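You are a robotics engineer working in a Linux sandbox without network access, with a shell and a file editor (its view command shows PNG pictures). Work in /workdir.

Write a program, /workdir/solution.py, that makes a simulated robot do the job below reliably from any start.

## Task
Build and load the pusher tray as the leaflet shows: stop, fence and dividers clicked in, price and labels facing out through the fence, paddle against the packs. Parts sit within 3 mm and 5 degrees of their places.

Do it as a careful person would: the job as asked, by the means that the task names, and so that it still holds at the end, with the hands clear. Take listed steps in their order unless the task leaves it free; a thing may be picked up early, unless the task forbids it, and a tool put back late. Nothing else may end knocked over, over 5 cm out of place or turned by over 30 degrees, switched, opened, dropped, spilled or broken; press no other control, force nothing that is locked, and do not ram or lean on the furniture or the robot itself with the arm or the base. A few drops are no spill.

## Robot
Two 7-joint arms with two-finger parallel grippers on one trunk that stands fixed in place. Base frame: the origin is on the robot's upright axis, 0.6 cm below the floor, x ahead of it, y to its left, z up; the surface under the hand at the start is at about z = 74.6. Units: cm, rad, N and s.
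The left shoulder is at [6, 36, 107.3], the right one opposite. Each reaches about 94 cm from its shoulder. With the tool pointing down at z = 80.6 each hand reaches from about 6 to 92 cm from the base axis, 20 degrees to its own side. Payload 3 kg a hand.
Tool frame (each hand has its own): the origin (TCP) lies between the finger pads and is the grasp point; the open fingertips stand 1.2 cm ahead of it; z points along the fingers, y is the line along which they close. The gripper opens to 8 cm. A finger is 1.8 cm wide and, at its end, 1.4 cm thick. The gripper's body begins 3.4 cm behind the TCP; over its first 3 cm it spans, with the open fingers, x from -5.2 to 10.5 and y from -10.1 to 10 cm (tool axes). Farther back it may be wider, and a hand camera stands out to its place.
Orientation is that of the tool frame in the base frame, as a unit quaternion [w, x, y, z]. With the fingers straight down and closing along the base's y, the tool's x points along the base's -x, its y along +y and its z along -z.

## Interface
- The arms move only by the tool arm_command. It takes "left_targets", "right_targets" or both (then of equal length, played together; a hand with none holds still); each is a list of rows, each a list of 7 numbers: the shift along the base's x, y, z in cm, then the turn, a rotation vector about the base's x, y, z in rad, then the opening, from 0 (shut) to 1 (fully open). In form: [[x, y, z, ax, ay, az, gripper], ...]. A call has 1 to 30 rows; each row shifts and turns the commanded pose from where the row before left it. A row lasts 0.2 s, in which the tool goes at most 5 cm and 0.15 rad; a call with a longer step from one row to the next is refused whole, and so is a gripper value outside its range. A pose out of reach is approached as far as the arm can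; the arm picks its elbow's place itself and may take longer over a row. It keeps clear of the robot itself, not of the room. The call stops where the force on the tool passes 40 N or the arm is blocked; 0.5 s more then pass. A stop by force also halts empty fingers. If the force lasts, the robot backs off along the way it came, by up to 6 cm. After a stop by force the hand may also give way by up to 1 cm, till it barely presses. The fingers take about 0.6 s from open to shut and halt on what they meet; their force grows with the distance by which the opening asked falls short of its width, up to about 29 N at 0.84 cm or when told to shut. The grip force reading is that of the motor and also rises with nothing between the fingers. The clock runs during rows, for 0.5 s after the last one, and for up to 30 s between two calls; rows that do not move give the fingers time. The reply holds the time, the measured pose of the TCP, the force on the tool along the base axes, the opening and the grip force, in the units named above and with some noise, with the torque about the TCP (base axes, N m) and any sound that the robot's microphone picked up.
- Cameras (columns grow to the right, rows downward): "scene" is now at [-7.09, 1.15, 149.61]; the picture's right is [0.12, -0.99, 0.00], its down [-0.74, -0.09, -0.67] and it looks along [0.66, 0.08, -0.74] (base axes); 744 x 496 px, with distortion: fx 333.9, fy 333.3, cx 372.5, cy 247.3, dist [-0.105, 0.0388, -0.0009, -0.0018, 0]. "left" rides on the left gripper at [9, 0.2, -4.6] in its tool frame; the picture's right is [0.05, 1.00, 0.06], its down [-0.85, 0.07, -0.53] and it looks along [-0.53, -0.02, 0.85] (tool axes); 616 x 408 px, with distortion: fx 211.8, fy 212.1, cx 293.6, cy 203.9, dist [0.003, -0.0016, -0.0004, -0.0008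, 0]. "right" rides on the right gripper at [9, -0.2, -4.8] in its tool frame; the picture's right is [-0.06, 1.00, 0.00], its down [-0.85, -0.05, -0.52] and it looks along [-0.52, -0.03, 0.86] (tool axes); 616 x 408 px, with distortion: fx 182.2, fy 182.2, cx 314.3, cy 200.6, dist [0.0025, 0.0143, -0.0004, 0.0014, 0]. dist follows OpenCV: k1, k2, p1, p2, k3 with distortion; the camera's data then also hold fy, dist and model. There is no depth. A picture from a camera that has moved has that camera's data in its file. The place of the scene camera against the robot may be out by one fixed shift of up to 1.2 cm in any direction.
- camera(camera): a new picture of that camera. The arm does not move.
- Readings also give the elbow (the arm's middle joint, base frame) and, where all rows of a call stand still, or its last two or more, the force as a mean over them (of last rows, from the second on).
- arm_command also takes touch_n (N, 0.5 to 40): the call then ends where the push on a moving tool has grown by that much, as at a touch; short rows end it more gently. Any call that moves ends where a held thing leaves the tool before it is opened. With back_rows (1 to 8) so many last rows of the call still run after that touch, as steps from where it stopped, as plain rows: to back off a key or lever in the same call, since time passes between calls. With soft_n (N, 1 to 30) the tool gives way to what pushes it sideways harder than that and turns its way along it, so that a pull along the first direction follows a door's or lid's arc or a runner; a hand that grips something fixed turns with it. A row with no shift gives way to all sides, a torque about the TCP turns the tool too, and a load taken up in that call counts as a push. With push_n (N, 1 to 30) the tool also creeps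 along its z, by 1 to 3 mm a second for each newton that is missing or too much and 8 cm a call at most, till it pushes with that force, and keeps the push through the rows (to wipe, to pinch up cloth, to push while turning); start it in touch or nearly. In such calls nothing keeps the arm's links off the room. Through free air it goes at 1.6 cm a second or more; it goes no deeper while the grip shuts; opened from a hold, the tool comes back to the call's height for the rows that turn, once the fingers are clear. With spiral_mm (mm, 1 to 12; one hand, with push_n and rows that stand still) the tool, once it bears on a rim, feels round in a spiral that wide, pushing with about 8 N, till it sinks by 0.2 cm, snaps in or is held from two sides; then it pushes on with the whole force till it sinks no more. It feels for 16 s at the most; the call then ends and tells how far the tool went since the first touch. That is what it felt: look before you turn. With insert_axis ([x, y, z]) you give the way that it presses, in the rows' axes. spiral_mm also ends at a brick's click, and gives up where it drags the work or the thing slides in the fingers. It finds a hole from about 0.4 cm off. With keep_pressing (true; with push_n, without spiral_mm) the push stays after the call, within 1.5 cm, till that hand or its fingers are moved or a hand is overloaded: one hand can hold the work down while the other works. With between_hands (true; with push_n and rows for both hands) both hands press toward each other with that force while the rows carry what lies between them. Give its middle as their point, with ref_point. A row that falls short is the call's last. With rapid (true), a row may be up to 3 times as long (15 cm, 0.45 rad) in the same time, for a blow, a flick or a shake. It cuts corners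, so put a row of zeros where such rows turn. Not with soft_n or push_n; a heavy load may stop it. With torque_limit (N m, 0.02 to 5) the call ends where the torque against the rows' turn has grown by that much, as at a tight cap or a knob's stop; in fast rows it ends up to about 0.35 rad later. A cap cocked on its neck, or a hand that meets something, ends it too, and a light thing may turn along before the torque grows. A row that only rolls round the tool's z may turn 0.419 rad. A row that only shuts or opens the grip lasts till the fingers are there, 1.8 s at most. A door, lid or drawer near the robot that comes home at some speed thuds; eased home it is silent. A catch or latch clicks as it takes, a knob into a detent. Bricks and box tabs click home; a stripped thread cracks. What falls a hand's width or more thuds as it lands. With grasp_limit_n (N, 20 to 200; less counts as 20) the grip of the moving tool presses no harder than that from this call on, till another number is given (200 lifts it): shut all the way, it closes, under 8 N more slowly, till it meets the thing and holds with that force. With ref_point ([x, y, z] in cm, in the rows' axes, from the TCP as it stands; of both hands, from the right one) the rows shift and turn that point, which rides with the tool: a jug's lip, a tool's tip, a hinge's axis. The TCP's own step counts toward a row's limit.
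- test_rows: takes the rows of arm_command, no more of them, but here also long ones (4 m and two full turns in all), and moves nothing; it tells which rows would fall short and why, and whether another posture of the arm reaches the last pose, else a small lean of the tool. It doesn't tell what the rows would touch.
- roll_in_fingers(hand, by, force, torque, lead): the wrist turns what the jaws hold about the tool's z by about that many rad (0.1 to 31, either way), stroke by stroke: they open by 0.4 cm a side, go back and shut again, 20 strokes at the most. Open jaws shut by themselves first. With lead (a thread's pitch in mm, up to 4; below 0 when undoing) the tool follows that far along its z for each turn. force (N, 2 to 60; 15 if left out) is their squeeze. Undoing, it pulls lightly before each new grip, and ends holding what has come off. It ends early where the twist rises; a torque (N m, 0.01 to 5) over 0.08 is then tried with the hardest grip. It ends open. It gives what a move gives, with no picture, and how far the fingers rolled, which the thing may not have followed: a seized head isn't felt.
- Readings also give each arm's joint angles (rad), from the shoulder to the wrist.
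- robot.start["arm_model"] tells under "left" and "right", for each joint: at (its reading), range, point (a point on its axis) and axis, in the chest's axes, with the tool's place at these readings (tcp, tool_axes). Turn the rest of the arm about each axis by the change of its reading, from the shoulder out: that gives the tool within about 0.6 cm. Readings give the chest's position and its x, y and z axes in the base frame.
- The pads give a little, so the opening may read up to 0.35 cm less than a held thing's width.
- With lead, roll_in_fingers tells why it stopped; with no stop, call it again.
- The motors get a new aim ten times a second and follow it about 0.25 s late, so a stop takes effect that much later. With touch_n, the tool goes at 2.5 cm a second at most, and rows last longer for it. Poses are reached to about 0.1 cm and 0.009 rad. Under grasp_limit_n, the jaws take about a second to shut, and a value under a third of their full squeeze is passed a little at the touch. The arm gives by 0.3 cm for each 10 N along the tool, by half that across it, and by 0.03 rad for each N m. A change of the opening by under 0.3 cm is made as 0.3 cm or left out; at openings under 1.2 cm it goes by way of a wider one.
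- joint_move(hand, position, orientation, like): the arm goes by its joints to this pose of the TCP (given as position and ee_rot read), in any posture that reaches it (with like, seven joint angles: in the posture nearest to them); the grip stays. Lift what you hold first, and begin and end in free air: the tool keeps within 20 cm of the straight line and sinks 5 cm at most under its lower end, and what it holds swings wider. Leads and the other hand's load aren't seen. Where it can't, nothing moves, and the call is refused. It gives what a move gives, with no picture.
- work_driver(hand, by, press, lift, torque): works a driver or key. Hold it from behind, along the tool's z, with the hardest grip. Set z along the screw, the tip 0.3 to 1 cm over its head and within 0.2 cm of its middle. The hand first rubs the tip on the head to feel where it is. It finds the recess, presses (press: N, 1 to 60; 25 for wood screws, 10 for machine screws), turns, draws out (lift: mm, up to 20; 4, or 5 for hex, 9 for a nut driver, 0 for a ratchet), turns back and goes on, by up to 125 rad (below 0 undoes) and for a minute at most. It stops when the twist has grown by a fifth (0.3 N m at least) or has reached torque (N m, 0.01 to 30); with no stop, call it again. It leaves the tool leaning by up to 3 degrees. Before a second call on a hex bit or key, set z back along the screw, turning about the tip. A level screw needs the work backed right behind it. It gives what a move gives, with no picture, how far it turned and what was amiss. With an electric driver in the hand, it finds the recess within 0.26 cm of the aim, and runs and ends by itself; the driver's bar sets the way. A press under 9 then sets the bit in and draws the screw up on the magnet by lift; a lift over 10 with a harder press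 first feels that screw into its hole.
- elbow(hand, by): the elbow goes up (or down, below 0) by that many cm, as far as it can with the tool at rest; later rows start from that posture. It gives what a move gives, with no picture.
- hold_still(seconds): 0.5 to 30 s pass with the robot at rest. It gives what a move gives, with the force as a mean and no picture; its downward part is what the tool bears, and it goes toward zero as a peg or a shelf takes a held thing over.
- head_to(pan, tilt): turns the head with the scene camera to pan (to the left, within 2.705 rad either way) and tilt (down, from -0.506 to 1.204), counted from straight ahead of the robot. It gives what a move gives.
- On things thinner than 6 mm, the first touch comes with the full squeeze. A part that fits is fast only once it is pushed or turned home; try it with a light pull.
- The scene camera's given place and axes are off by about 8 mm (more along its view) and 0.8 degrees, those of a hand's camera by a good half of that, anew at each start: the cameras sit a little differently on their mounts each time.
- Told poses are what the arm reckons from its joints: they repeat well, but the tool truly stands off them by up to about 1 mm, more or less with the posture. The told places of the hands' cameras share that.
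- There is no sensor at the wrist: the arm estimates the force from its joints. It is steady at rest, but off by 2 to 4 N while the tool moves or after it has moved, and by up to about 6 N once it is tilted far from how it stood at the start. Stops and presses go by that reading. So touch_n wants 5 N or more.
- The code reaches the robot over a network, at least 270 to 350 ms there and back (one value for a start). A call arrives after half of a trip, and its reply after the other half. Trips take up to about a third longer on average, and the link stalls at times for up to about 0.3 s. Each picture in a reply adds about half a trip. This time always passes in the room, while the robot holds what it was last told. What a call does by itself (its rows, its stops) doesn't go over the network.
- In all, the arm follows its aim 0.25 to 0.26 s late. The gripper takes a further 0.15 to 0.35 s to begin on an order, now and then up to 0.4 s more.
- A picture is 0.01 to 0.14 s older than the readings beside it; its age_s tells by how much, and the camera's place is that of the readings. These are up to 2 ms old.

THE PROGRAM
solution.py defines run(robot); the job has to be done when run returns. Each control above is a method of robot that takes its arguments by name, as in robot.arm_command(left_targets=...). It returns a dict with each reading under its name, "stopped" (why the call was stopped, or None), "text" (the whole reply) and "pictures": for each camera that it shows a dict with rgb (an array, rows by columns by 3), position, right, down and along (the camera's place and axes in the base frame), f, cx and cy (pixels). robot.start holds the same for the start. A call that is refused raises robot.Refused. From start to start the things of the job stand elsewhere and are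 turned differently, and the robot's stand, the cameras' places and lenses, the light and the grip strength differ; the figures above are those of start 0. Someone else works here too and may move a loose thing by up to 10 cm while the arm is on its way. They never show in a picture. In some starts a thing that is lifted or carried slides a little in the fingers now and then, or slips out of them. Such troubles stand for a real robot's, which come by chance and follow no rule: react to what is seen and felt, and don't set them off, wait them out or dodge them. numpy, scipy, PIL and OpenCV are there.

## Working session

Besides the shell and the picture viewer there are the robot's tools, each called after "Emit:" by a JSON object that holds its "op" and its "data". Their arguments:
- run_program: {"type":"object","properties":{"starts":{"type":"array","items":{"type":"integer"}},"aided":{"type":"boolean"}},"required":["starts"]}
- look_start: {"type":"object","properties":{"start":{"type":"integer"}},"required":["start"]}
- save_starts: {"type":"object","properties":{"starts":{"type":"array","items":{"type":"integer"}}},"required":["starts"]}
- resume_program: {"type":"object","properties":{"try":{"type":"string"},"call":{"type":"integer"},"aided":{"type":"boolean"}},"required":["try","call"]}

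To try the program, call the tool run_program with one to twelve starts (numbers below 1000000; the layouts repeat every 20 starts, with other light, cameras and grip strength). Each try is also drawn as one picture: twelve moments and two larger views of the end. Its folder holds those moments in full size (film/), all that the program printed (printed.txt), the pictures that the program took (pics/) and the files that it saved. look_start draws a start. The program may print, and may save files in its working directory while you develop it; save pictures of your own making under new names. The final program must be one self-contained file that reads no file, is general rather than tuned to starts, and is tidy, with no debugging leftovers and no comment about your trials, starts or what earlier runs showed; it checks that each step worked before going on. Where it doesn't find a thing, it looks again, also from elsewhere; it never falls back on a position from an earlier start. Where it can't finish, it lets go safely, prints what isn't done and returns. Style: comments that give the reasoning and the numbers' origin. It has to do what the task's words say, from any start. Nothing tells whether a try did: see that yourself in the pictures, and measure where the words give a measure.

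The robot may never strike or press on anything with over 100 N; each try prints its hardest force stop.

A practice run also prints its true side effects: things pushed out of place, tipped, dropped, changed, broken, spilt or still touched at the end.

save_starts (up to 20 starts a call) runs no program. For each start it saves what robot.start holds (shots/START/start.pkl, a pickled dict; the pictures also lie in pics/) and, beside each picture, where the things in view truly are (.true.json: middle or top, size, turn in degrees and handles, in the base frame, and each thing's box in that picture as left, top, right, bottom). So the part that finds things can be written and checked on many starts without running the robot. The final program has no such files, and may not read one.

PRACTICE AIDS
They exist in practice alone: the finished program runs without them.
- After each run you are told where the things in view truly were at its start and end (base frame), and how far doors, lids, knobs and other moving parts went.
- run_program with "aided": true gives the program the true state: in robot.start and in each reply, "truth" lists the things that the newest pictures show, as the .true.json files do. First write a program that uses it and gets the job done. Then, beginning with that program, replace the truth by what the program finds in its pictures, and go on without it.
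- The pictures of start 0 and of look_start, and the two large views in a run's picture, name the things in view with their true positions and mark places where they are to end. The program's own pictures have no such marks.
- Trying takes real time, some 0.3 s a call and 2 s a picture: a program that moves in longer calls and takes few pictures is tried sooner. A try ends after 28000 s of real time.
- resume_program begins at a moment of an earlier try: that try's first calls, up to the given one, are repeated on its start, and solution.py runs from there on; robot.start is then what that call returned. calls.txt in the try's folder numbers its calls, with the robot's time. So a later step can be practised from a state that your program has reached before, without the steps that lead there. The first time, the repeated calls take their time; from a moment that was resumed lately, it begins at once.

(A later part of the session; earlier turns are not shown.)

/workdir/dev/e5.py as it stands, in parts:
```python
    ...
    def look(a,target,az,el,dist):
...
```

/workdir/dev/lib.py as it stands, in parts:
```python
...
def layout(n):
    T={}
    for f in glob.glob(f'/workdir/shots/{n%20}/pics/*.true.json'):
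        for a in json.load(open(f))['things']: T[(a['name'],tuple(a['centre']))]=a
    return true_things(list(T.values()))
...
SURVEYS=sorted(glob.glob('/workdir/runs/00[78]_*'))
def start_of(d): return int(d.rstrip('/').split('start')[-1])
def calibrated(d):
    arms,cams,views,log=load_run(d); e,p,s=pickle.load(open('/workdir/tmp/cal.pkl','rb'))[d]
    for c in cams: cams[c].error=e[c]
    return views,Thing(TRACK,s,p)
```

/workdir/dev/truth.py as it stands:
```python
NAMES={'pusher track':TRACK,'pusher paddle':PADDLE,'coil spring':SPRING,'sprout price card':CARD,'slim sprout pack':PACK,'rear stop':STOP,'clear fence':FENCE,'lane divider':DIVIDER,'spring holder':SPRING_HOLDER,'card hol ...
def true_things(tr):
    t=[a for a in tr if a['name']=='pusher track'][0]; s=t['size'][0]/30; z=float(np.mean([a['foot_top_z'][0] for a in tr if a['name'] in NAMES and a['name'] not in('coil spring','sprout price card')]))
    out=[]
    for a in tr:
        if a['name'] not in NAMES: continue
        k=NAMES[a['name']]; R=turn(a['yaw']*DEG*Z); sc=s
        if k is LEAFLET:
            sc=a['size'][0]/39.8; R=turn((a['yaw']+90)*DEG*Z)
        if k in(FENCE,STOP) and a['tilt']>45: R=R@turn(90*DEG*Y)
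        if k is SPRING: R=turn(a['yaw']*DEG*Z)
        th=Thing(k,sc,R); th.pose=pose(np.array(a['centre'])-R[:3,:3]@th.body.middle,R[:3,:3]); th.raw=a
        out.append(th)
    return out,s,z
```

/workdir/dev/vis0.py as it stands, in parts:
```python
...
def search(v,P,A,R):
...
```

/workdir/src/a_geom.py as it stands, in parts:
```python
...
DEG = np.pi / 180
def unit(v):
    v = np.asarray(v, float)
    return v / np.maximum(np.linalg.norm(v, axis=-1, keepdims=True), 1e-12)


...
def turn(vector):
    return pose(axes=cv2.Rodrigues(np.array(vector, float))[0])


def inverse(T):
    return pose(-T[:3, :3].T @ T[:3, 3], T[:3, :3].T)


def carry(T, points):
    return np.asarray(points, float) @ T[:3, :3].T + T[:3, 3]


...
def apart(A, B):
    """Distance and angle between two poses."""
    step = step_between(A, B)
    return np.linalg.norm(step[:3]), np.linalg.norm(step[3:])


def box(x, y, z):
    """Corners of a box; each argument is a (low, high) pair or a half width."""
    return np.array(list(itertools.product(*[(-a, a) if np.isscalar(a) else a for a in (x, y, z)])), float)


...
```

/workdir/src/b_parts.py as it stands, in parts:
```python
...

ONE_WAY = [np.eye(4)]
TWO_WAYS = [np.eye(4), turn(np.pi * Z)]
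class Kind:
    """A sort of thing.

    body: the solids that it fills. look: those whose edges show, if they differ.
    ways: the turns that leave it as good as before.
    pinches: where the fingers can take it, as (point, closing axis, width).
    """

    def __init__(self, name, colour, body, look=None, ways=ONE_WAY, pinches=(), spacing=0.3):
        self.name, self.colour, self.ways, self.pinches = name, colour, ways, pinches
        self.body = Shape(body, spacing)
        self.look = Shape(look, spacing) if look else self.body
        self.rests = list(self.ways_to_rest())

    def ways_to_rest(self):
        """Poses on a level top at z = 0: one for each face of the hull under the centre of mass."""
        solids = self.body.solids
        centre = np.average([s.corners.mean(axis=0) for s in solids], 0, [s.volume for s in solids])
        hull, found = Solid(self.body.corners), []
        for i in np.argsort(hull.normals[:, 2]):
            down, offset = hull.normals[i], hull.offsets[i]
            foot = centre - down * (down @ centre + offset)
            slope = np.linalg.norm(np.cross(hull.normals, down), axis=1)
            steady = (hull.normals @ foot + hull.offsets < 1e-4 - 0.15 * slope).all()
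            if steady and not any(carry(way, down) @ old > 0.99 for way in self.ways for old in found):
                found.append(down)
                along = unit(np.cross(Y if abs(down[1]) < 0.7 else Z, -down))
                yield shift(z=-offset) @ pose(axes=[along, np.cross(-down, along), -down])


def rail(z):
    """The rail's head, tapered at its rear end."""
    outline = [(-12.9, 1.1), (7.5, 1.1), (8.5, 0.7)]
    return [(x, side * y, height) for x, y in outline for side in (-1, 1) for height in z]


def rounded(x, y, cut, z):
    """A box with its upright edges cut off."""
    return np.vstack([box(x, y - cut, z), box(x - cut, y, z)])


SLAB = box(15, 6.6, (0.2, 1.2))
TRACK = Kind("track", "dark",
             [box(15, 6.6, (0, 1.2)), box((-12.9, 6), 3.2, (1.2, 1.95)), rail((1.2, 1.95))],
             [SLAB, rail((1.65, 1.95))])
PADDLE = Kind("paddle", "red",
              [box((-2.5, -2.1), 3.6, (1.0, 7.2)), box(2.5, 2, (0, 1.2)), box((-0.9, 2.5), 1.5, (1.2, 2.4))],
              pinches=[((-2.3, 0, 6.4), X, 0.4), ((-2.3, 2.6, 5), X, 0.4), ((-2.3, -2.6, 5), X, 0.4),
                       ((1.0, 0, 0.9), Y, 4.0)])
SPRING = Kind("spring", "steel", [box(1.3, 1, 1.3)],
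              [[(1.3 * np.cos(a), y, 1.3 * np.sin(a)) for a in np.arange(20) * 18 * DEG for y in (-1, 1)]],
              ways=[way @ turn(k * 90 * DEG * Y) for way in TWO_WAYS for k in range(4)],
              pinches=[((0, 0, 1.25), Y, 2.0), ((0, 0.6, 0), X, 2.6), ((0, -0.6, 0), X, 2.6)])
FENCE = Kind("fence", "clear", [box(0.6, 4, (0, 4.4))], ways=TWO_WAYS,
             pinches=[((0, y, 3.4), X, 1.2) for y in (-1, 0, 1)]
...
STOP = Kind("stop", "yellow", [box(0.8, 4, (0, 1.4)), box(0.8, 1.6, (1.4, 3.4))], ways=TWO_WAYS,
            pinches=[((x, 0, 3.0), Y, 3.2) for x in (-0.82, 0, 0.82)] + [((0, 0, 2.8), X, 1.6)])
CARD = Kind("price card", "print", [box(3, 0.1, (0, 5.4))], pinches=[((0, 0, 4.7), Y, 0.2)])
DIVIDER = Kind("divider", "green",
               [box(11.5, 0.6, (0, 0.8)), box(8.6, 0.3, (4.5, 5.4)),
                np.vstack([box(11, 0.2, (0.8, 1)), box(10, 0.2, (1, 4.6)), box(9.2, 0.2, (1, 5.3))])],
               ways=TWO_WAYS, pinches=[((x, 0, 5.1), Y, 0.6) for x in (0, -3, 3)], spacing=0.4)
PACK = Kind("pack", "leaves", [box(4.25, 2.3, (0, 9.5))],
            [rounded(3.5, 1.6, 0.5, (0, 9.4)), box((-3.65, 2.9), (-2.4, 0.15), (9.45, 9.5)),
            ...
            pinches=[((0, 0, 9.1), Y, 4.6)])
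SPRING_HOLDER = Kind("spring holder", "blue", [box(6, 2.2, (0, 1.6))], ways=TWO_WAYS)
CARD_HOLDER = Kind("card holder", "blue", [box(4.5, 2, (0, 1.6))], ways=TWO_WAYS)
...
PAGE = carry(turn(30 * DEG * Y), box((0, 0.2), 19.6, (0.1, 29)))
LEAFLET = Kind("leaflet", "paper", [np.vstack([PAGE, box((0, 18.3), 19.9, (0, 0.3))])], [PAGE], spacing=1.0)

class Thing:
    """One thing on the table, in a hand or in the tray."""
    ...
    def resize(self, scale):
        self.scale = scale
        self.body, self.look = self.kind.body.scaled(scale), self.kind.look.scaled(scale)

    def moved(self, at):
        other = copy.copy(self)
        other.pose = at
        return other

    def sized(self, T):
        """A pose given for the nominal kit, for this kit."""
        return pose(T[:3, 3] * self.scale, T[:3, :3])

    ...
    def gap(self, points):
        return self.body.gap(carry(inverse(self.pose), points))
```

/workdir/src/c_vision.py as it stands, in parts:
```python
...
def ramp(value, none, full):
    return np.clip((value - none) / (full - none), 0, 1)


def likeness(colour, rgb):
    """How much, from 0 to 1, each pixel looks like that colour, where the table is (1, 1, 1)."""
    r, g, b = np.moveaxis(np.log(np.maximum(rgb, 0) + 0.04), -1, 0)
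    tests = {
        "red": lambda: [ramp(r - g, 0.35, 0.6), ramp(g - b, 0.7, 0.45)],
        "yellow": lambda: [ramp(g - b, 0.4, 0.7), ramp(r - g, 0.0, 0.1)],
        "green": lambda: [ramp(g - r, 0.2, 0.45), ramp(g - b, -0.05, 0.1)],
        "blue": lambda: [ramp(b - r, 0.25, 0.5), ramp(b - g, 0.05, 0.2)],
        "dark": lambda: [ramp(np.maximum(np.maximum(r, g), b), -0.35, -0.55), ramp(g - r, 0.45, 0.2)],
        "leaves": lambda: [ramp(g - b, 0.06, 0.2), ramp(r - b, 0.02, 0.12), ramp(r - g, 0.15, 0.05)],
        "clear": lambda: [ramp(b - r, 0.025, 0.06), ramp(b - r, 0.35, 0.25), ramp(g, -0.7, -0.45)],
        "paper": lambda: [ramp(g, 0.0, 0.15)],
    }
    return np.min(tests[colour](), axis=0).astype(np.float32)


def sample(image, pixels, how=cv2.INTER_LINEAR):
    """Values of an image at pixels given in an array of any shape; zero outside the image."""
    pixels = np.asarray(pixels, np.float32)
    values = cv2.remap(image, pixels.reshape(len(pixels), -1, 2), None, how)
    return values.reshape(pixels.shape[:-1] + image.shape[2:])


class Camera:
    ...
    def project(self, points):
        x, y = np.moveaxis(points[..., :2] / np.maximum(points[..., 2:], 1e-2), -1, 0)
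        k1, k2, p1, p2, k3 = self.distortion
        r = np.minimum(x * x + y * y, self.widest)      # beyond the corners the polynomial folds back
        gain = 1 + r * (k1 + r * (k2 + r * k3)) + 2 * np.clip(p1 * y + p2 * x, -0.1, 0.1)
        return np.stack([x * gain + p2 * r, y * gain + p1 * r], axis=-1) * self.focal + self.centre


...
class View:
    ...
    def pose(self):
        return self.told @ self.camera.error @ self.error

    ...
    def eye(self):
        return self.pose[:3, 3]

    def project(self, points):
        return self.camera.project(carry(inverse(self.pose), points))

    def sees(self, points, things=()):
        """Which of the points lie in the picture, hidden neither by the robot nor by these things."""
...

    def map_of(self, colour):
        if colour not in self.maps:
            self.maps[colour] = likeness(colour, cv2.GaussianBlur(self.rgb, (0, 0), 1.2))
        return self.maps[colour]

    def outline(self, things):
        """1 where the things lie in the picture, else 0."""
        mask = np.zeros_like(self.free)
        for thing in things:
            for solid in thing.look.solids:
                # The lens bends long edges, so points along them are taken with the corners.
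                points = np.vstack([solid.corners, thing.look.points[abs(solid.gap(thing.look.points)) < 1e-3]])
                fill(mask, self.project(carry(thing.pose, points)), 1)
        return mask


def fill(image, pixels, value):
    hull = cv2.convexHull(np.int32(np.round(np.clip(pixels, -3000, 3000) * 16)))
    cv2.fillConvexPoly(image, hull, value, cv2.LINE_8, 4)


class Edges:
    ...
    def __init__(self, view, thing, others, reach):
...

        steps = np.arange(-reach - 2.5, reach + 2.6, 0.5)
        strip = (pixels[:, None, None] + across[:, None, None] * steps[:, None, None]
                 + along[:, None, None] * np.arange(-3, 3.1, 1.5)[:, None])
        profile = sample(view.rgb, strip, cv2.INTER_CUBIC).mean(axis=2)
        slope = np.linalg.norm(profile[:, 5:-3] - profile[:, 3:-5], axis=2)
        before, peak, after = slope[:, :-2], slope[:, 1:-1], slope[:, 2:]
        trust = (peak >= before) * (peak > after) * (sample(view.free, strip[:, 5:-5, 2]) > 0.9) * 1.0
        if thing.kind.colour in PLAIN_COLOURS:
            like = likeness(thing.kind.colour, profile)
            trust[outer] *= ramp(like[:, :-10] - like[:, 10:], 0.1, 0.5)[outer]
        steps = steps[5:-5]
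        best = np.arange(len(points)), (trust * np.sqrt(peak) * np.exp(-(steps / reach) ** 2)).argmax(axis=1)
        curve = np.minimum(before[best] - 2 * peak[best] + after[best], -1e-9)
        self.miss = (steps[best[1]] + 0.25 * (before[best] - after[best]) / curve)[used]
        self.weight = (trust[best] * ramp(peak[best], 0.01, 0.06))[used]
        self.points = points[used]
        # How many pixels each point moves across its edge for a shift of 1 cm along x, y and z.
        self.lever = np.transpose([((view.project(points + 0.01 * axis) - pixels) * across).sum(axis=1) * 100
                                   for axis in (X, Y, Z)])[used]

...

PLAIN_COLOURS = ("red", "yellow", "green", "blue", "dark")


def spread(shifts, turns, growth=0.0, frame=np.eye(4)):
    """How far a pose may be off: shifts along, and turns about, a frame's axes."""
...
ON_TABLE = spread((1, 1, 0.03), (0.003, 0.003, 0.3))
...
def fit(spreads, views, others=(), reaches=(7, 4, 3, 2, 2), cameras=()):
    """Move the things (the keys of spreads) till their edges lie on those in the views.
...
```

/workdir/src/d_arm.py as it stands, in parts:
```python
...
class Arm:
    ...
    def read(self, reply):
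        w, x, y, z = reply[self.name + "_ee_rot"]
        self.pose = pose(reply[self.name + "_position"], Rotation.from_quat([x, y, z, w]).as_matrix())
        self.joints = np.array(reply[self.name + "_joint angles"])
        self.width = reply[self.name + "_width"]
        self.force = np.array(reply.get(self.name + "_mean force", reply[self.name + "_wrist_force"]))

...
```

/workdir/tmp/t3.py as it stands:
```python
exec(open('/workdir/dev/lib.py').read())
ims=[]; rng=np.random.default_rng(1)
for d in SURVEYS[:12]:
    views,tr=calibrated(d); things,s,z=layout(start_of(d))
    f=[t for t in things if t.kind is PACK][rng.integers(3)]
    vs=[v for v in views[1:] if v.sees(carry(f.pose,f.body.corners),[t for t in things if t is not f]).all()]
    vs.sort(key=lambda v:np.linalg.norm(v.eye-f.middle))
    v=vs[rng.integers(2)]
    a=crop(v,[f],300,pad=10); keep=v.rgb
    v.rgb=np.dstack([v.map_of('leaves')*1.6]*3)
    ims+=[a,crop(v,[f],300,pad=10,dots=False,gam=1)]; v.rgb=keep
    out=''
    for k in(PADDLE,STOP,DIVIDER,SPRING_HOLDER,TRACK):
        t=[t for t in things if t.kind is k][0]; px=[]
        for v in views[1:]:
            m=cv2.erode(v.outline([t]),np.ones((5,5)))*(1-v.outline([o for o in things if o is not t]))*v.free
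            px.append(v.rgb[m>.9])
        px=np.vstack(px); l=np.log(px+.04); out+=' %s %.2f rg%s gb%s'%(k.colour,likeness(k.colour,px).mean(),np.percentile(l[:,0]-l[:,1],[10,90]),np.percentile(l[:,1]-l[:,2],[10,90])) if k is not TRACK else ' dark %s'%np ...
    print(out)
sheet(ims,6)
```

View /workdir/tmp/m.png

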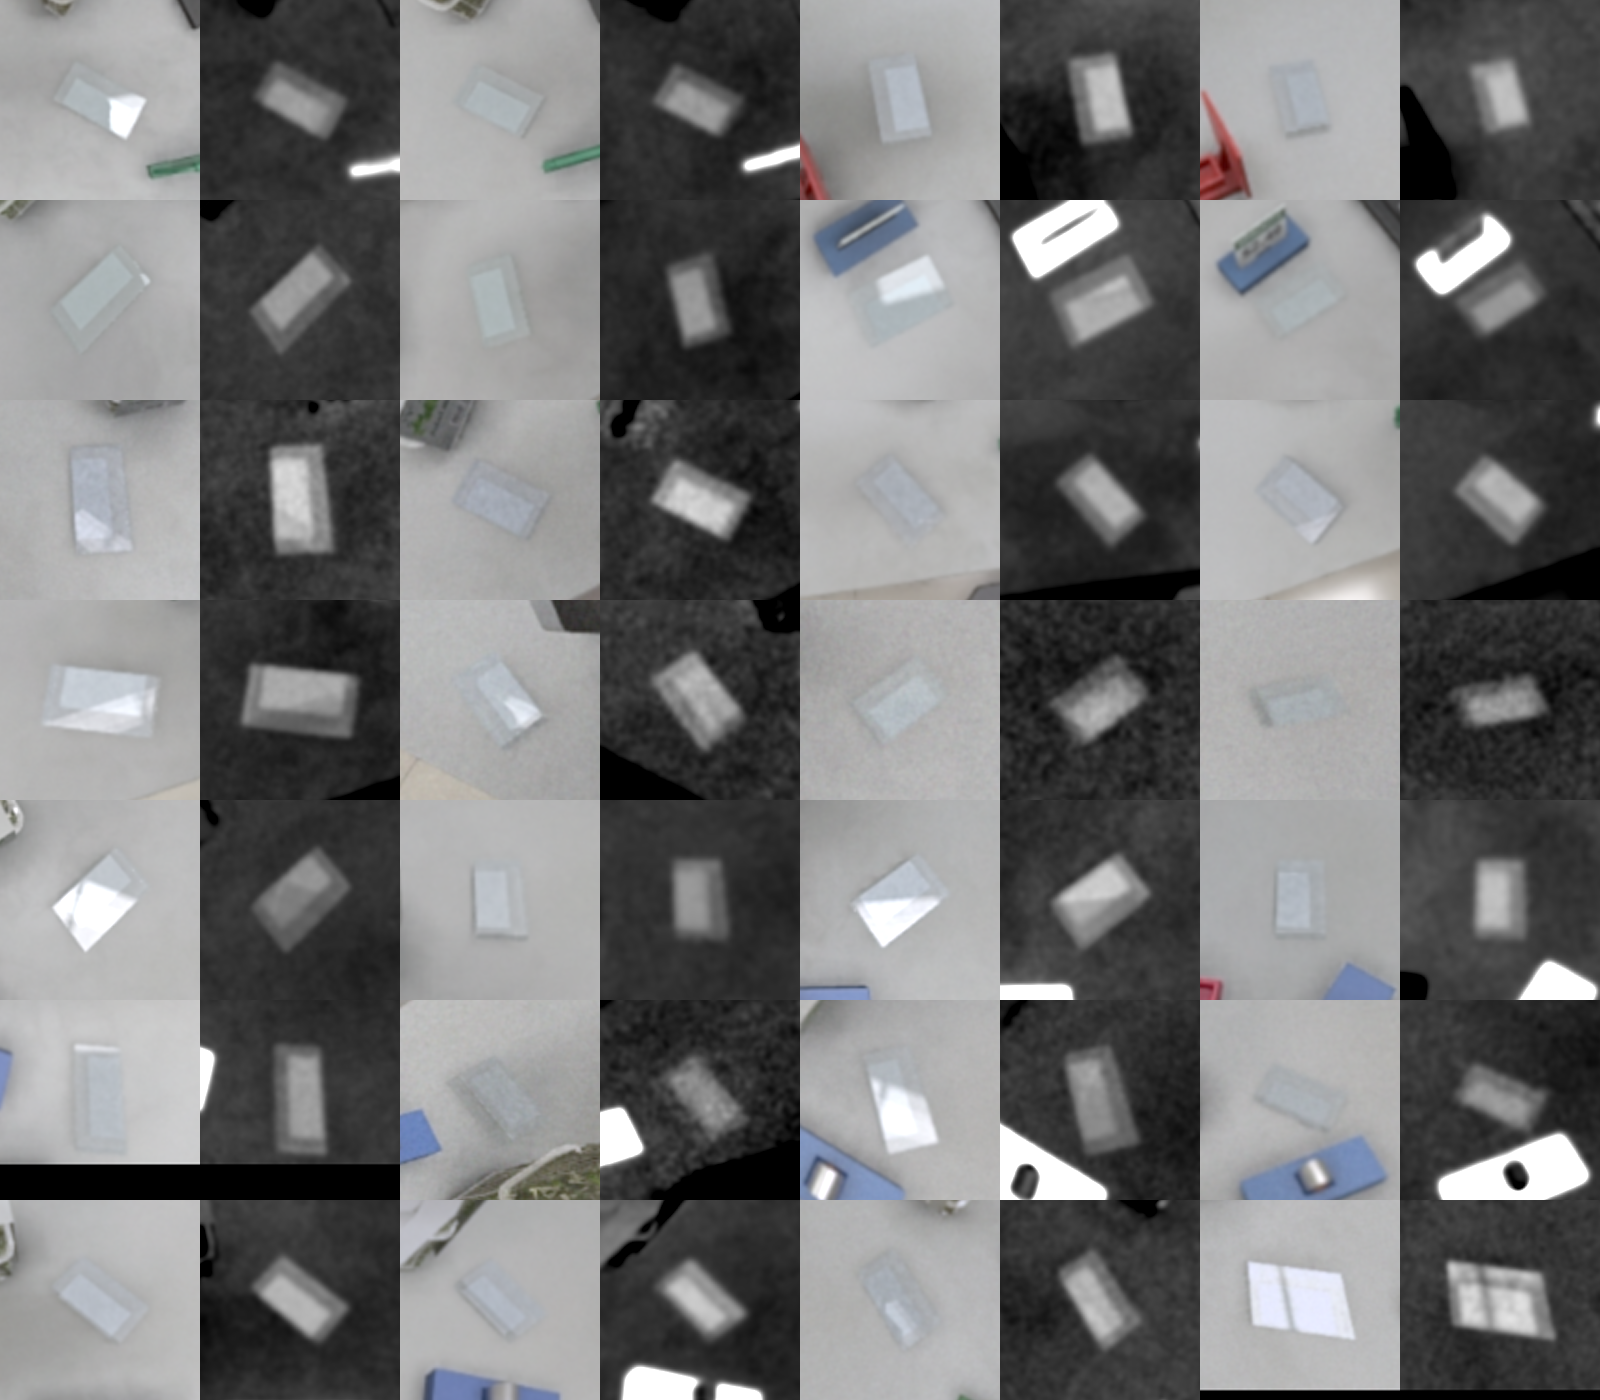

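```bash
cd /workdir && sed -i 's/v=vs\[rng.integers(2)\]/v=vs[rng.integers(2)%len(vs)]/; s/if t is not f\]).all()\]/if t is not f]).mean()>.8]/' tmp/t3.py && export OMP_NUM_THREADS=1; python tmp/t3.py
```

```text
 red 0.99 rg[0.94 1.49] gb[-0.18 -0.06] yellow 0.99 rg[0.15 0.2 ] gb[0.79 1.57] green 0.95 rg[-0.77 -0.43] gb[0.21 0.34] blue 0.98 rg[-0.23 -0.16] gb[-0.41 -0.34] dark [-1.06 -0.8  -0.25]
 red 0.98 rg[0.75 1.29] gb[-0.04  0.24] yellow 0.97 rg[0.21 0.31] gb[0.7  1.36] green 0.85 rg[-0.75 -0.3 ] gb[0.21 0.46] blue 0.99 rg[-0.24 -0.16] gb[-0.52 -0.43] dark [-0.79 -0.54 -0.02]
 red 0.77 rg[0.56 1.15] gb[0.22 0.62] yellow 0.99 rg[0.14 0.19] gb[0.96 1.63] green 0.95 rg[-0.8  -0.39] gb[0.36 0.66] blue 1.00 rg[-0.33 -0.24] gb[-0.5  -0.39] dark [-0.82 -0.55 -0.05]
 red 0.98 rg[0.81 0.97] gb[-0.09 -0.05] yellow 0.99 rg[0.24 0.31] gb[0.92 1.45] green 0.95 rg[-0.81 -0.4 ] gb[0.32 0.57] blue 0.99 rg[-0.32 -0.22] gb[-0.35 -0.3 ] dark [-1.04 -0.83 -0.31]
 red 0.65 rg[0.02 1.45] gb[-0.09 -0.  ] yellow 0.99 rg[0.19 0.28] gb[0.92 1.53] green 0.89 rg[-0.71 -0.34] gb[0.23 0.47] blue 0.98 rg[-0.29 -0.14] gb[-0.54 -0.42] dark [-0.84 -0.58 -0.08]
 red 0.99 rg[0.88 1.19] gb[-0.27 -0.1 ] yellow 0.87 rg[0.27 0.36] gb[0.56 1.13] green 0.95 rg[-0.75 -0.41] gb[0.23 0.48] blue 0.98 rg[-0.25 -0.17] gb[-0.42 -0.35] dark [-0.96 -0.68 -0.17]
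 red 0.93 rg[0.81 1.36] gb[0.1  0.51] yellow 0.90 rg[0.29 0.37] gb[0.57 1.14] green 0.91 rg[-0.79 -0.35] gb[0.21 0.47] blue 1.00 rg[-0.38 -0.28] gb[-0.42 -0.34] dark [-0.81 -0.54 -0.  ]
 red 0.97 rg[0.6  1.05] gb[-0.02  0.17] yellow 0.99 rg[0.16 0.2 ] gb[0.82 1.6 ] green 0.94 rg[-0.79 -0.39] gb[0.2  0.36] blue 0.99 rg[-0.33 -0.23] gb[-0.53 -0.39] dark [-0.65 -0.4   0.1 ]
 red 0.93 rg[0.62 1.03] gb[0.09 0.42] yellow 0.98 rg[0.16 0.22] gb[0.75 1.33] green 0.96 rg[-0.74 -0.42] gb[0.33 0.56] blue 0.99 rg[-0.25 -0.18] gb[-0.49 -0.37] dark [-0.93 -0.67 -0.12]
 red 1.00 rg[0.93 1.73] gb[-0.44 -0.12] yellow 0.99 rg[0.31 0.38] gb[0.81 1.43] green 0.82 rg[-0.69 -0.28] gb[0.23 0.51] blue 0.99 rg[-0.26 -0.17] gb[-0.5  -0.36] dark [-0.72 -0.48  0.1 ]
 red 0.91 rg[0.77 1.36] gb[0.15 0.52] yellow 0.99 rg[0.21 0.27] gb[1.12 2.06] green 0.88 rg[-0.65 -0.33] gb[0.25 0.47] blue 0.99 rg[-0.26 -0.16] gb[-0.46 -0.38] dark [-1.   -0.74 -0.21]
 red 0.97 rg[0.72 1.13] gb[0.03 0.29] yellow 0.95 rg[0.13 0.2 ] gb[0.66 1.25] green 0.88 rg[-0.62 -0.34] gb[0.22 0.38] blue 0.97 rg[-0.31 -0.19] gb[-0.38 -0.3 ] dark [-0.86 -0.61 -0.08]
```

View /workdir/tmp/m.png

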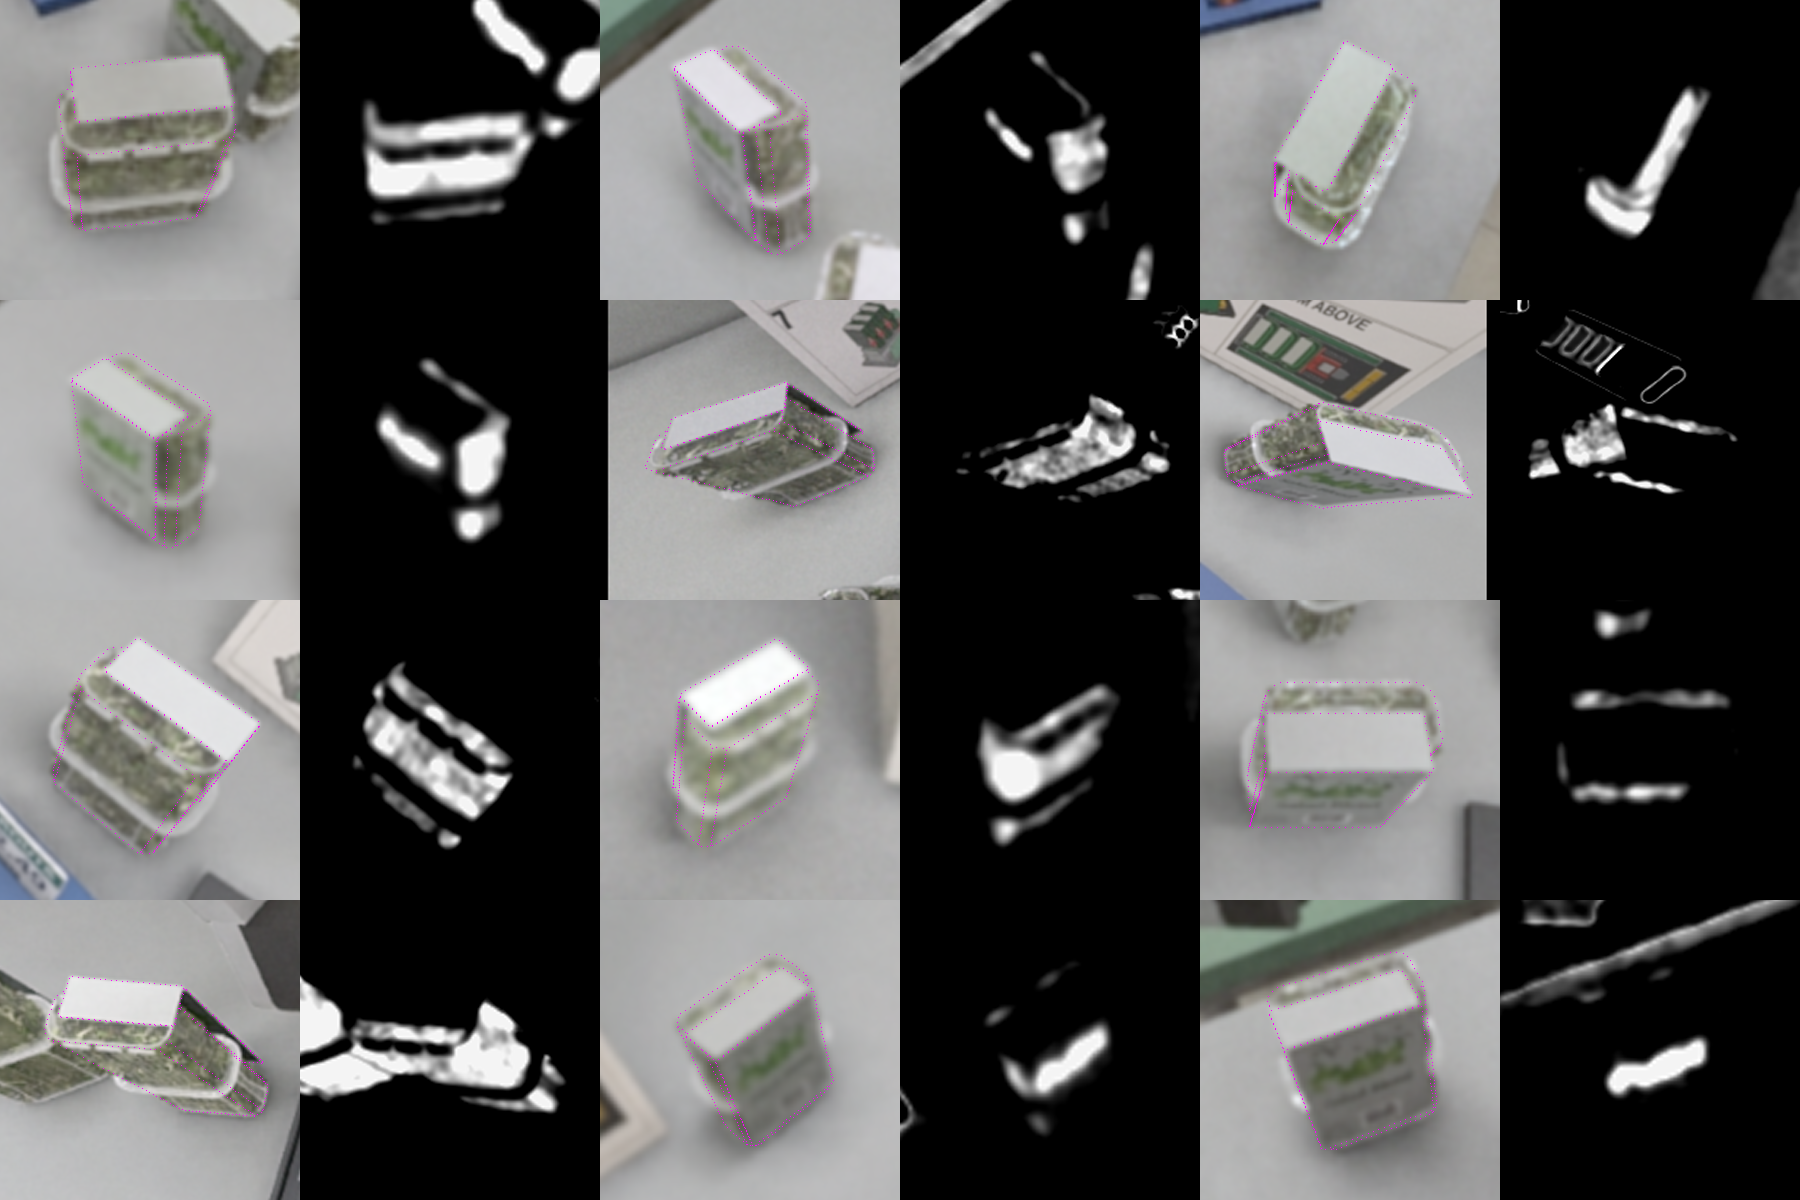

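```bash
cd /workdir && python - <<'EOF'
s=open('src/c_vision.py').read()
i=s.index('def likeness'); j=s.index('def sample')
s=s[:i]+'''# A colour is a list of tests on the logarithms of red, green and blue, the table's grey being
# zero: (weights, the value that fails, the value that passes). The first test also tells the
# inside of an outline from the outside.
COLOURS = {
    "red": [((1, -1, 0), 0.3, 0.6), ((1, -1.5, 0.5), 0.15, 0.35)],
    "yellow": [((0, 1, -1), 0.35, 0.65), ((1, -1, 0), 0, 0.1), ((1, -1.5, 0.5), 0.35, 0.15)],
    "green": [((-1, 1, 0), 0.12, 0.32), ((0, 1, -1), -0.05, 0.1)],
    "blue": [((-1, 0, 1), 0.2, 0.45), ((0, -1, 1), 0.05, 0.2)],
    "dark": [((0, -1, 0), 0.2, 0.5), ((-1, 0, 0), 0.2, 0.5), ((-1, 1, 0), 0.4, 0.2)],
    "clear": [((-1, 0, 1), 0, 0.1), ((-1, 0, 1), 0.35, 0.2), ((0, 1, -1), 0.08, 0.02)],
    "leaves": [((0, 0.7, -1), 0.03, 0.25), ((1, -1, 0), 0.2, 0.08), ((1, -1, 0), -0.35, -0.2)],
    "paper": [((0, 1, 0), -0.15, 0.15)],
}


def tint(weights, rgb):
    return np.log(np.maximum(rgb, 0) + 0.04) @ np.float32(weights)


'''+s[j:]
s=s.replace('''            self.maps[colour] = likeness(colour, cv2.GaussianBlur(self.rgb, (0, 0), 1.2))
''','''            rgb = cv2.GaussianBlur(self.rgb, (0, 0), 0.8)
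            self.maps[colour] = np.min([ramp(tint(w, rgb), none, full) for w, none, full in COLOURS[colour]], axis=0)
''').replace('''    def map_of(self, colour):
''','''    def map_of(self, colour):
        """How much, from 0 to 1, each pixel is of that colour."""
''')
s=s.replace('''        if thing.kind.colour in PLAIN_COLOURS:
            like = likeness(thing.kind.colour, profile)
            trust[outer] *= ramp(like[:, :-10] - like[:, 10:], 0.1, 0.5)[outer]
''','''        if thing.kind.plain:
            weights, _, full = COLOURS[thing.kind.colour][0]
            like = tint(weights, profile[outer]) / full
            trust[outer] *= ramp(like[:, :-10] - like[:, 10:], 0.1, 0.4)
''').replace('ramp(peak[best], 0.01, 0.06)','ramp(peak[best], 0.004, 0.03)').replace('''PLAIN_COLOURS = ("red", "yellow", "green", "blue", "dark")


''','')
s+='''

def match(thing, poses, offsets, views, others):
    """How well the thing's colour is where it should be, for each pose shifted by each offset.

    Gives by how much the thing lessens the squared error of the views' colour maps, and by how
    much it would if they showed it perfectly. What the robot or another thing covers does not count.
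    """
    gain, ideal = np.zeros((2, len(poses), len(offsets)))
    corners = np.vstack([carry(T, thing.body.corners) for T in poses])
    middle = corners.mean(axis=0)
    for view in views:
        pixels = view.project(corners)
        zoom = np.clip(8 * thing.body.radius, 40, 100) / np.ptp(pixels, axis=0).max()
        moves = (view.project(middle + offsets) - view.project(middle)) * zoom
        border, size = int(abs(moves).max()) + 2, np.int32(np.ptp(pixels, axis=0) * zoom) + 2
        if border > 200:
            continue
        corner = pixels.min(axis=0)
        counts = view.uncovered(others)
        counts, shown = [cv2.warpAffine(image, np.c_[zoom * np.eye(2), border - zoom * corner], size + 2 * border)
                         for image in (counts, counts * view.map_of(thing.kind.colour))]
        for number, T in enumerate(poses):
            # Drawn three times as large, since a polygon's rim pixels all count as inside.
            drawing = np.zeros(3 * size[::-1], np.float32)
            for hull, shade, normal in thing.kind.paint:
                points = carry(T, hull * thing.scale)
                if (view.eye - points[0]) @ T[:3, :3] @ normal >= 0:
                    fill(drawing, 3 * zoom * (view.project(points) - corner) + 1, shade)
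            drawing = cv2.resize(drawing, size, interpolation=cv2.INTER_AREA)
            full = sample(cv2.matchTemplate(counts, drawing ** 2, cv2.TM_CCORR), border + moves)
            gain[number] += 2 * sample(cv2.matchTemplate(shown, drawing, cv2.TM_CCORR), border + moves) - full
            ideal[number] += full
    return gain, ideal


def agreement(thing, views, others):
    """Near 1 if the views show the thing's colour where it is thought to be, near -1 if they do not."""
    gain, ideal = match(thing, [thing.pose], np.zeros((1, 3)), views, others)
    return gain.item() / (ideal.item() + 30)


def grid(centre, half_x, half_y, step):
    x, y = np.meshgrid(*[np.arange(-half, half + step / 2, step) for half in (half_x, half_y)], indexing="ij")
    return np.stack([x, y, 0 * x], axis=-1) + centre


def likely_spots(thing, height, area, views, others, count=3):
    """The places in an area (a grid on the table) where the views agree on the thing's colour."""
    points = area.reshape(-1, 3) + height * Z
    colour, seen = np.zeros((2, len(points)))
    for view in views:
        pixels = view.project(points)
        counts = sample(view.uncovered(others), pixels) * unit(view.eye - points)[:, 2] ** 2
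        colour += counts * sample(view.map_of(thing.kind.colour), pixels)
        seen += counts
    step = np.linalg.norm(area[1, 0] - area[0, 0])
    heat = cv2.GaussianBlur((colour / (seen + 0.2)).reshape(area.shape[:2]), (0, 0), thing.kind.blot / step)
    # The neighbouring tables are coloured too, but much wider than any part.
    heat = cv2.morphologyEx(heat, cv2.MORPH_TOPHAT, np.ones((int(10 * thing.kind.blot / step) | 1,) * 2)).ravel()
    least = 0.35 * heat.max()
    while count and heat.max() > least:
        spot = points[heat.argmax()]
        yield spot - height * Z
        heat[np.linalg.norm(points - spot, axis=1) < 4 * thing.kind.blot] = 0
        count -= 1


def best_views(point, views, count=5):
    """The views that show a point largest."""
    showing = [view for view in views if view.sees(point + box(1.5, 1.5, 0)).any()]
    return sorted(showing, key=lambda v: np.linalg.norm(v.eye - point) / v.camera.focal[0] ** 0.5)[:count]


def guesses(thing, rests, spot, within, views, others, count=2):
    """The likeliest poses of a thing that rests near a spot on the table."""
    turns = 4 * int(2 + 1.8 * thing.body.radius)
    poses = [pose(spot) @ turn(2 * np.pi * k / turns * Z) @ pose(carry(rest, thing.body.middle) * [-1, -1, 0]) @ rest
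             for rest in rests for k in range(turns)]
    offsets = grid(0, within, within, 0.3).reshape(-1, 3)
    gain, _ = match(thing, poses, offsets, views, others)
    best = gain.max(axis=1).reshape(-1, turns)
    peaks = np.flatnonzero((best >= np.roll(best, 1, axis=1)) & (best > np.roll(best, -1, axis=1)))
    found = []
    for number in peaks[np.argsort(-best.flat[peaks])]:
        T = pose(offsets[gain[number].argmax()]) @ poses[number]
        if best.flat[number] > 0.6 * max(best.max(), 0) and all(thing.moved(T).off(old)[1] > 0.2 for old in found):
            found.append(T)
    return found[:count]


def find(thing, rests, area, views, others):
    """A copy of the thing where the views show it best, or None."""
    height = carry(rests[0], thing.body.middle)[2]
    candidates = []
    for spot in likely_spots(thing, height, area, views, others):
        near = best_views(spot + height * Z, views)
        for T in guesses(thing, rests, spot, 1 + 0.6 * thing.body.radius, near, others):
            candidate = thing.moved(T)
            fit({candidate: ON_TABLE}, near, others, reaches=(5, 3, 2, 2))
            candidate.agreement = agreement(candidate, near, others)
            candidates.append(candidate)
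    candidates.sort(key=lambda c: -c.support - c.agreement)
    return candidates
'''
s=s.replace('''    def outline(self, things):''','''    def uncovered(self, things):
        """Where neither the robot nor these things are; the flat track hides nothing."""
        covered = self.outline([thing for thing in things if thing.kind is not TRACK])
        return self.free * (1 - cv2.dilate(covered, np.ones((5, 5))))

    def outline(self, things):''')
s=s.replace('''            for solid in thing.look.solids:
                # The lens bends long edges, so points along them are taken with the corners.
                points = np.vstack([solid.corners, thing.look.points[abs(solid.gap(thing.look.points)) < 1e-3]])
                fill(mask, self.project(carry(thing.pose, points)), 1)
''','''            for solid in thing.look.solids:
                points = carry(inverse(self.pose) @ thing.pose, solid.corners)
                if thing.look.radius > 10:      # the lens bends long edges, and may even be beside them
                    points = np.linspace(points, points[:, None], 7).reshape(-1, 3)
                points = points[unit(points)[:, 2] > 0.2]
                if len(points):
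                    fill(mask, self.camera.project(points), 1)
''')
open('src/c_vision.py','w').write(s)

s=open('src/b_parts.py').read()
s=s.replace('''    ways: the turns''','''    paint: how strongly it shows its colour, as (hull, shade, normal) in the order of drawing; a
    hull with a normal shows from that side only. plain: whether its whole outline is of that colour.
    blot: the radius over which its colour is averaged in a search.
    ways: the turns''')
s=s.replace('''look=None, ways=ONE_WAY, pinches=(), spacing=0.3):
        self.name, self.colour, self.ways, self.pinches = name, colour, ways, pinches
''','''look=None, paint=None, plain=True, blot=1.3, ways=ONE_WAY,
                 pinches=(), spacing=0.3):
        self.name, self.colour, self.plain, self.blot = name, colour, plain, blot
        self.ways, self.pinches = ways, pinches
        self.paint = paint or [(np.array(hull), 1.0, ALL_ROUND) for hull in look or body]
''')
s=s.replace('ONE_WAY = [','ALL_ROUND = np.zeros(3)\nONE_WAY = [')
s=s.replace("return [(x, side * y, height) for x, y in outline for side in (-1, 1) for height in z]","return np.array([(x, side * y, height) for x, y in outline for side in (-1, 1) for height in z])")
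s=s.replace('SLAB = box(15, 6.6, (0.2, 1.2))','SLAB = box(14.98, 6.58, (0.2, 1.2))')
s=s.replace("[SLAB, rail((1.65, 1.95))])","[SLAB, rail((1.65, 1.95))], [(SLAB, 1.0, ALL_ROUND), (rail((1.95,)), 0.1, Z)], blot=4.0)")
s=s.replace('''FENCE = Kind("fence", "clear", [box(0.6, 4, (0, 4.4))], ways=TWO_WAYS,''','''# Round the card's slot the fence has two walls, and looks twice as blue.
FENCE = Kind("fence", "clear", [box(0.6, 4, (0, 4.4))], ways=TWO_WAYS,
             paint=[(box(0.6, 4, (0, 4.4)), 0.4, ALL_ROUND), (box(0.15, 3.1, (1.4, 4.4)), 0.8, ALL_ROUND)],''')
s=s.replace('''CARD = Kind("price card", "print", [box(3, 0.1, (0, 5.4))], pinches=''','''# The side with the price has a green band along its top; the back is blank.
CARD = Kind("price card", "green", [box(3, 0.1, (0, 5.4))], plain=False,
            paint=[(box(2.9, (-0.1, -0.1), (3.9, 5.3)), 0.6, -Y)], pinches=''')
i=s.index('PACK = Kind'); j=s.index('SPRING_HOLDER =')
s=s[:i]+'''# A pack is a tub of leaves with a flange. Its label hangs from a white flap on the lid.
TUB = rounded(3.5, 1.65, 0.5, (0, 9.4))
FLAP, LABEL = box((-3.65, 2.9), (-2.4, 0.15), (9.45, 9.5)), box((-3.65, 2.9), (-2.35, -2.3), (1.4, 9.45))
PACK = Kind("pack", "leaves", [box(4.25, 2.3, (0, 9.5))], [TUB, FLAP, LABEL], plain=False,
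            paint=[(TUB, 0.75, ALL_ROUND), (TUB[TUB[:, 2] > 0], 0.4, Z), (LABEL, 0.5, -Y), (FLAP, 0.0, Z)],
            pinches=[((0, 0, 9.1), Y, 4.6)])
'''+s[j:]
s=s.replace('''SPRING = Kind("spring", "steel", [box(1.3, 1, 1.3)],''','''SPRING = Kind("spring", "red", [box(1.3, 1, 1.3)],''').replace('''              ways=[way @ turn(k * 90''','''              paint=[(box(0.6, (y, y), 0.6), 0.6, y * Y) for y in (-1, 1)], plain=False,
              ways=[way @ turn(k * 90''')
s=s.replace("[PAGE], spacing=1.0)","[PAGE],\n               plain=False, spacing=1.0)")
s+='''
    def off(self, place):
        """How far the thing's middle is from where it would be at that place, and by what angle."""
        angle = min(apart(self.pose, place @ way)[1] for way in self.kind.ways)
        return np.linalg.norm(self.middle - carry(place, self.body.middle)), angle
'''
open('src/b_parts.py','w').write(s)
EOF
cat > tmp/t4.py <<'EOF'
exec(open('/workdir/dev/lib.py').read())
from multiprocessing import Pool
def one(d):
    views,tr=calibrated(d); things,s,z=layout(start_of(d)); hv=views[1:]
    known=[tr]+[t for t in things if t.kind is LEAFLET]; out=d[-3:]; t0=time.time()
    area=grid(tr.pose[:3,3],34,54,.6)
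    for k in(DIVIDER,DIVIDER,PADDLE,STOP,SPRING_HOLDER,CARD_HOLDER,PACK,PACK,PACK,FENCE):
        th=Thing(k,tr.scale,np.eye(4)); rests=[th.sized(k.rests[1 if k in(STOP,FENCE) else 0])]
        c=find(th,rests,area,hv,known)
        if not c: out+=' %s NONE'%k.name; continue
        def err(b):
            e=[b.off(t.pose@w) for t in things if t.kind is k for w in ([np.eye(4)]+([pose(t.body.middle)@turn(np.pi*X)@pose(-t.body.middle)] if k in(STOP,FENCE) else []))]
            return min(e,key=lambda e:e[0]+e[1])
        b=c[0]; e=err(b); known.append(b); w=[x for x in c[1:] if (err(x)[0]>1 or err(x)[1]>.2 or (k is FENCE and x.off(b.pose)[1]>1))]
        out+=' %s %.2f/%.0f (%.2f %.2f%s)'%(k.name[:3],e[0],e[1]/DEG,b.support,b.agreement,'|%.2f %.2f'%(w[0].support,w[0].agreement) if w else '')
    return out+' %.0fs'%(time.time()-t0)
cv2.setNumThreads(0)
with Pool(2) as p:
    for o in p.imap(one,SURVEYS): print(o.replace('0.','.'))
EOF
export OMP_NUM_THREADS=1; python tmp/t4.py
```

```text
rt3 div .39/0 (.69 .89|.64 .86) div .07/0 (.67 .91|.58 .75) pad .09/1 (.77 .84|.36 .66) sto .08/0 (.78 .69|.22 .41) spr .12/0 (.91 .68) car .04/0 (.65 -.09) pac .10/1 (.64 1.68|.47 1.76) pac 3.33/6 (.23 1.85|.24 1.78) pac 25.04/21 (.26 1.87|.27 1.68) fen .17/1 (.72 .90|.73 .75) 11s
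rt7 div .13/0 (.76 .85) div .09/1 (.68 .87) pad .13/0 (.75 .83|.29 .59) sto .15/0 (.60 .65) spr .12/0 (.91 .68|.27 .38) car .15/0 (.84 .38) pac .10/1 (.56 .94|.23 1.13) pac 8.79/39 (.23 1.13|.24 1.09) pac 36.26/164 (.18 1.38|.12 1.37) fen .11/0 (.74 1.50|.74 1.47) 10s
100 div .08/0 (.74 .89) div .15/0 (.71 .87) pad .04/1 (.78 .72|.20 .54) sto .06/0 (.74 .68|.32 .41) spr .06/0 (.87 .64) car .04/0 (.80 .41) pac .05/0 (.67 1.41|.43 1.28) pac .05/0 (.67 1.38|.26 1.53) pac .09/0 (.63 1.41|.26 1.64) fen .04/0 (.48 1.17|.47 .96) 10s
101 div .12/0 (.69 .89) div .12/0 (.69 .90) pad .15/0 (.73 .81) sto .19/0 (.63 .70) spr .10/0 (.92 .64) car .10/0 (.72 .24) pac 4.46/113 (.13 2.22|.18 2.13) pac 14.80/143 (.18 2.13|.18 1.59) pac 24.77/147 (.17 2.25|.15 1.61) fen .29/0 (.47 1.23|.48 1.07) 9s
102 div .14/0 (.71 .85|.65 .81) div .16/0 (.69 .83) pad .16/2 (.62 .59|.26 .49) sto .09/0 (.71 .63) spr .10/0 (.91 .69|.50 -.03) car .12/0 (.80 .40) pac 13.06/58 (.35 1.89|.44 1.73) pac .56/171 (.44 1.73|.25 1.22) pac .13/0 (.63 1.42|.27 1.30) fen .20/0 (.78 1.67|.78 1.45) 10s
104 div .14/0 (.70 .88|.65 .78) div .19/0 (.74 .86) pad .04/0 (.69 .69) sto .02/0 (.76 .39) spr .03/0 (.91 .66|.33 .12) car .04/0 (.88 .50) pac .15/1 (.64 1.27|.27 1.62) pac 16.75/16 (.32 2.21|.30 1.63) pac .10/0 (.65 1.11|.41 1.15) fen .11/0 (.68 1.39|.69 1.30) 11s
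106 div .04/0 (.65 .88|.58 .76) div .14/0 (.71 .85) pad .10/0 (.71 .78|.25 .45) sto .10/0 (.78 .49) spr .05/0 (.92 .74|.39 .13) car .08/0 (.79 .46) pac .88/178 (.42 1.20|.22 1.19) pac 21.10/57 (.22 1.19|.31 .95) pac 45.83/146 (.31 .95|.26 .90) fen .08/0 (.78 1.23|.78 1.12) 11s
108 div .13/0 (.64 .89) div .13/0 (.63 .88) pad .18/1 (.62 .74) sto .13/0 (.67 .80|.24 .50) spr .16/1 (.89 .68|.47 .01) car .10/0 (.84 .33) pac .56/179 (.46 1.52|.25 1.11) pac 37.49/21 (.26 1.50|.23 1.48) pac 39.51/5 (.23 1.33|.22 1.14) fen .12/0 (.55 .85|.56 .71) 9s
109 div .17/1 (.67 .92) div .03/0 (.68 .88) pad .10/0 (.74 .60) sto .06/0 (.73 .73) spr .10/0 (.93 .67|.47 .11) car .13/0 (.83 .46) pac 38.30/169 (.19 2.54|.15 1.98) pac 42.17/43 (.15 1.98|.11 1.92) pac 37.13/106 (.20 1.90|.28 1.67) fen .17/0 (.51 .65|.51 .59) 10s
112 div .14/0 (.68 .85|.61 .69) div .11/0 (.68 .86) pad .07/1 (.82 .89) sto .07/0 (.55 .78) spr .04/0 (.86 .64|.47 .28) car .09/1 (.81 .58) pac .34/179 (.47 1.60|.42 1.47) pac .34/177 (.42 1.47|.36 1.24) pac 43.79/85 (.32 1.44|.36 1.24) fen .06/0 (.71 1.52|.71 1.39) 9s
113 div .06/0 (.72 .86) div .08/0 (.68 .78) pad .10/1 (.74 .75) sto .11/0 (.75 .80|.30 .47) spr .09/1 (.88 .63) car .07/0 (.68 .11) pac .05/0 (.65 2.05|.28 1.79) pac .13/1 (.62 1.88|.28 1.79) pac 27.92/23 (.28 1.79|.34 1.67) fen .08/0 (.52 .93|.48 .76) 9s
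114 div .14/0 (.66 .84) div .14/1 (.68 .80) pad .08/0 (.74 .77) sto .10/0 (.65 .67|.22 .42) spr .11/0 (.91 .59) car .05/1 (.67 .28) pac 15.60/166 (.26 2.33|.22 2.36) pac 25.67/67 (.33 1.26|.33 1.25) pac .06/0 (.70 1.59|.16 1.71) fen .18/0 (.61 1.02|.60 .95) 10s
116 div .09/0 (.77 .88|.58 .52) div .13/0 (.70 .86) pad .11/0 (.76 .66|.29 .31) sto .10/0 (.69 .67) spr .06/0 (.92 .62) car .13/0 (.79 .34) pac 24.00/119 (.22 1.79|.47 1.40) pac .08/0 (.66 1.28|.47 1.40) pac 26.70/79 (.31 2.08|.24 1.41) fen .15/0 (.73 1.39|.73 1.35) 11s
117 div .10/1 (.74 .86) div .11/0 (.69 .88) pad .18/1 (.68 .61) sto .15/1 (.80 .64|.27 .39) spr .14/0 (.90 .69|.17 .01) car .12/0 (.83 .48) pac 1.39/147 (.44 1.81|.43 1.73) pac 16.91/14 (.26 2.31|.22 2.07) pac 25.26/16 (.28 2.12|.27 1.63) fen .11/0 (.63 1.21|.61 .97) 9s
```

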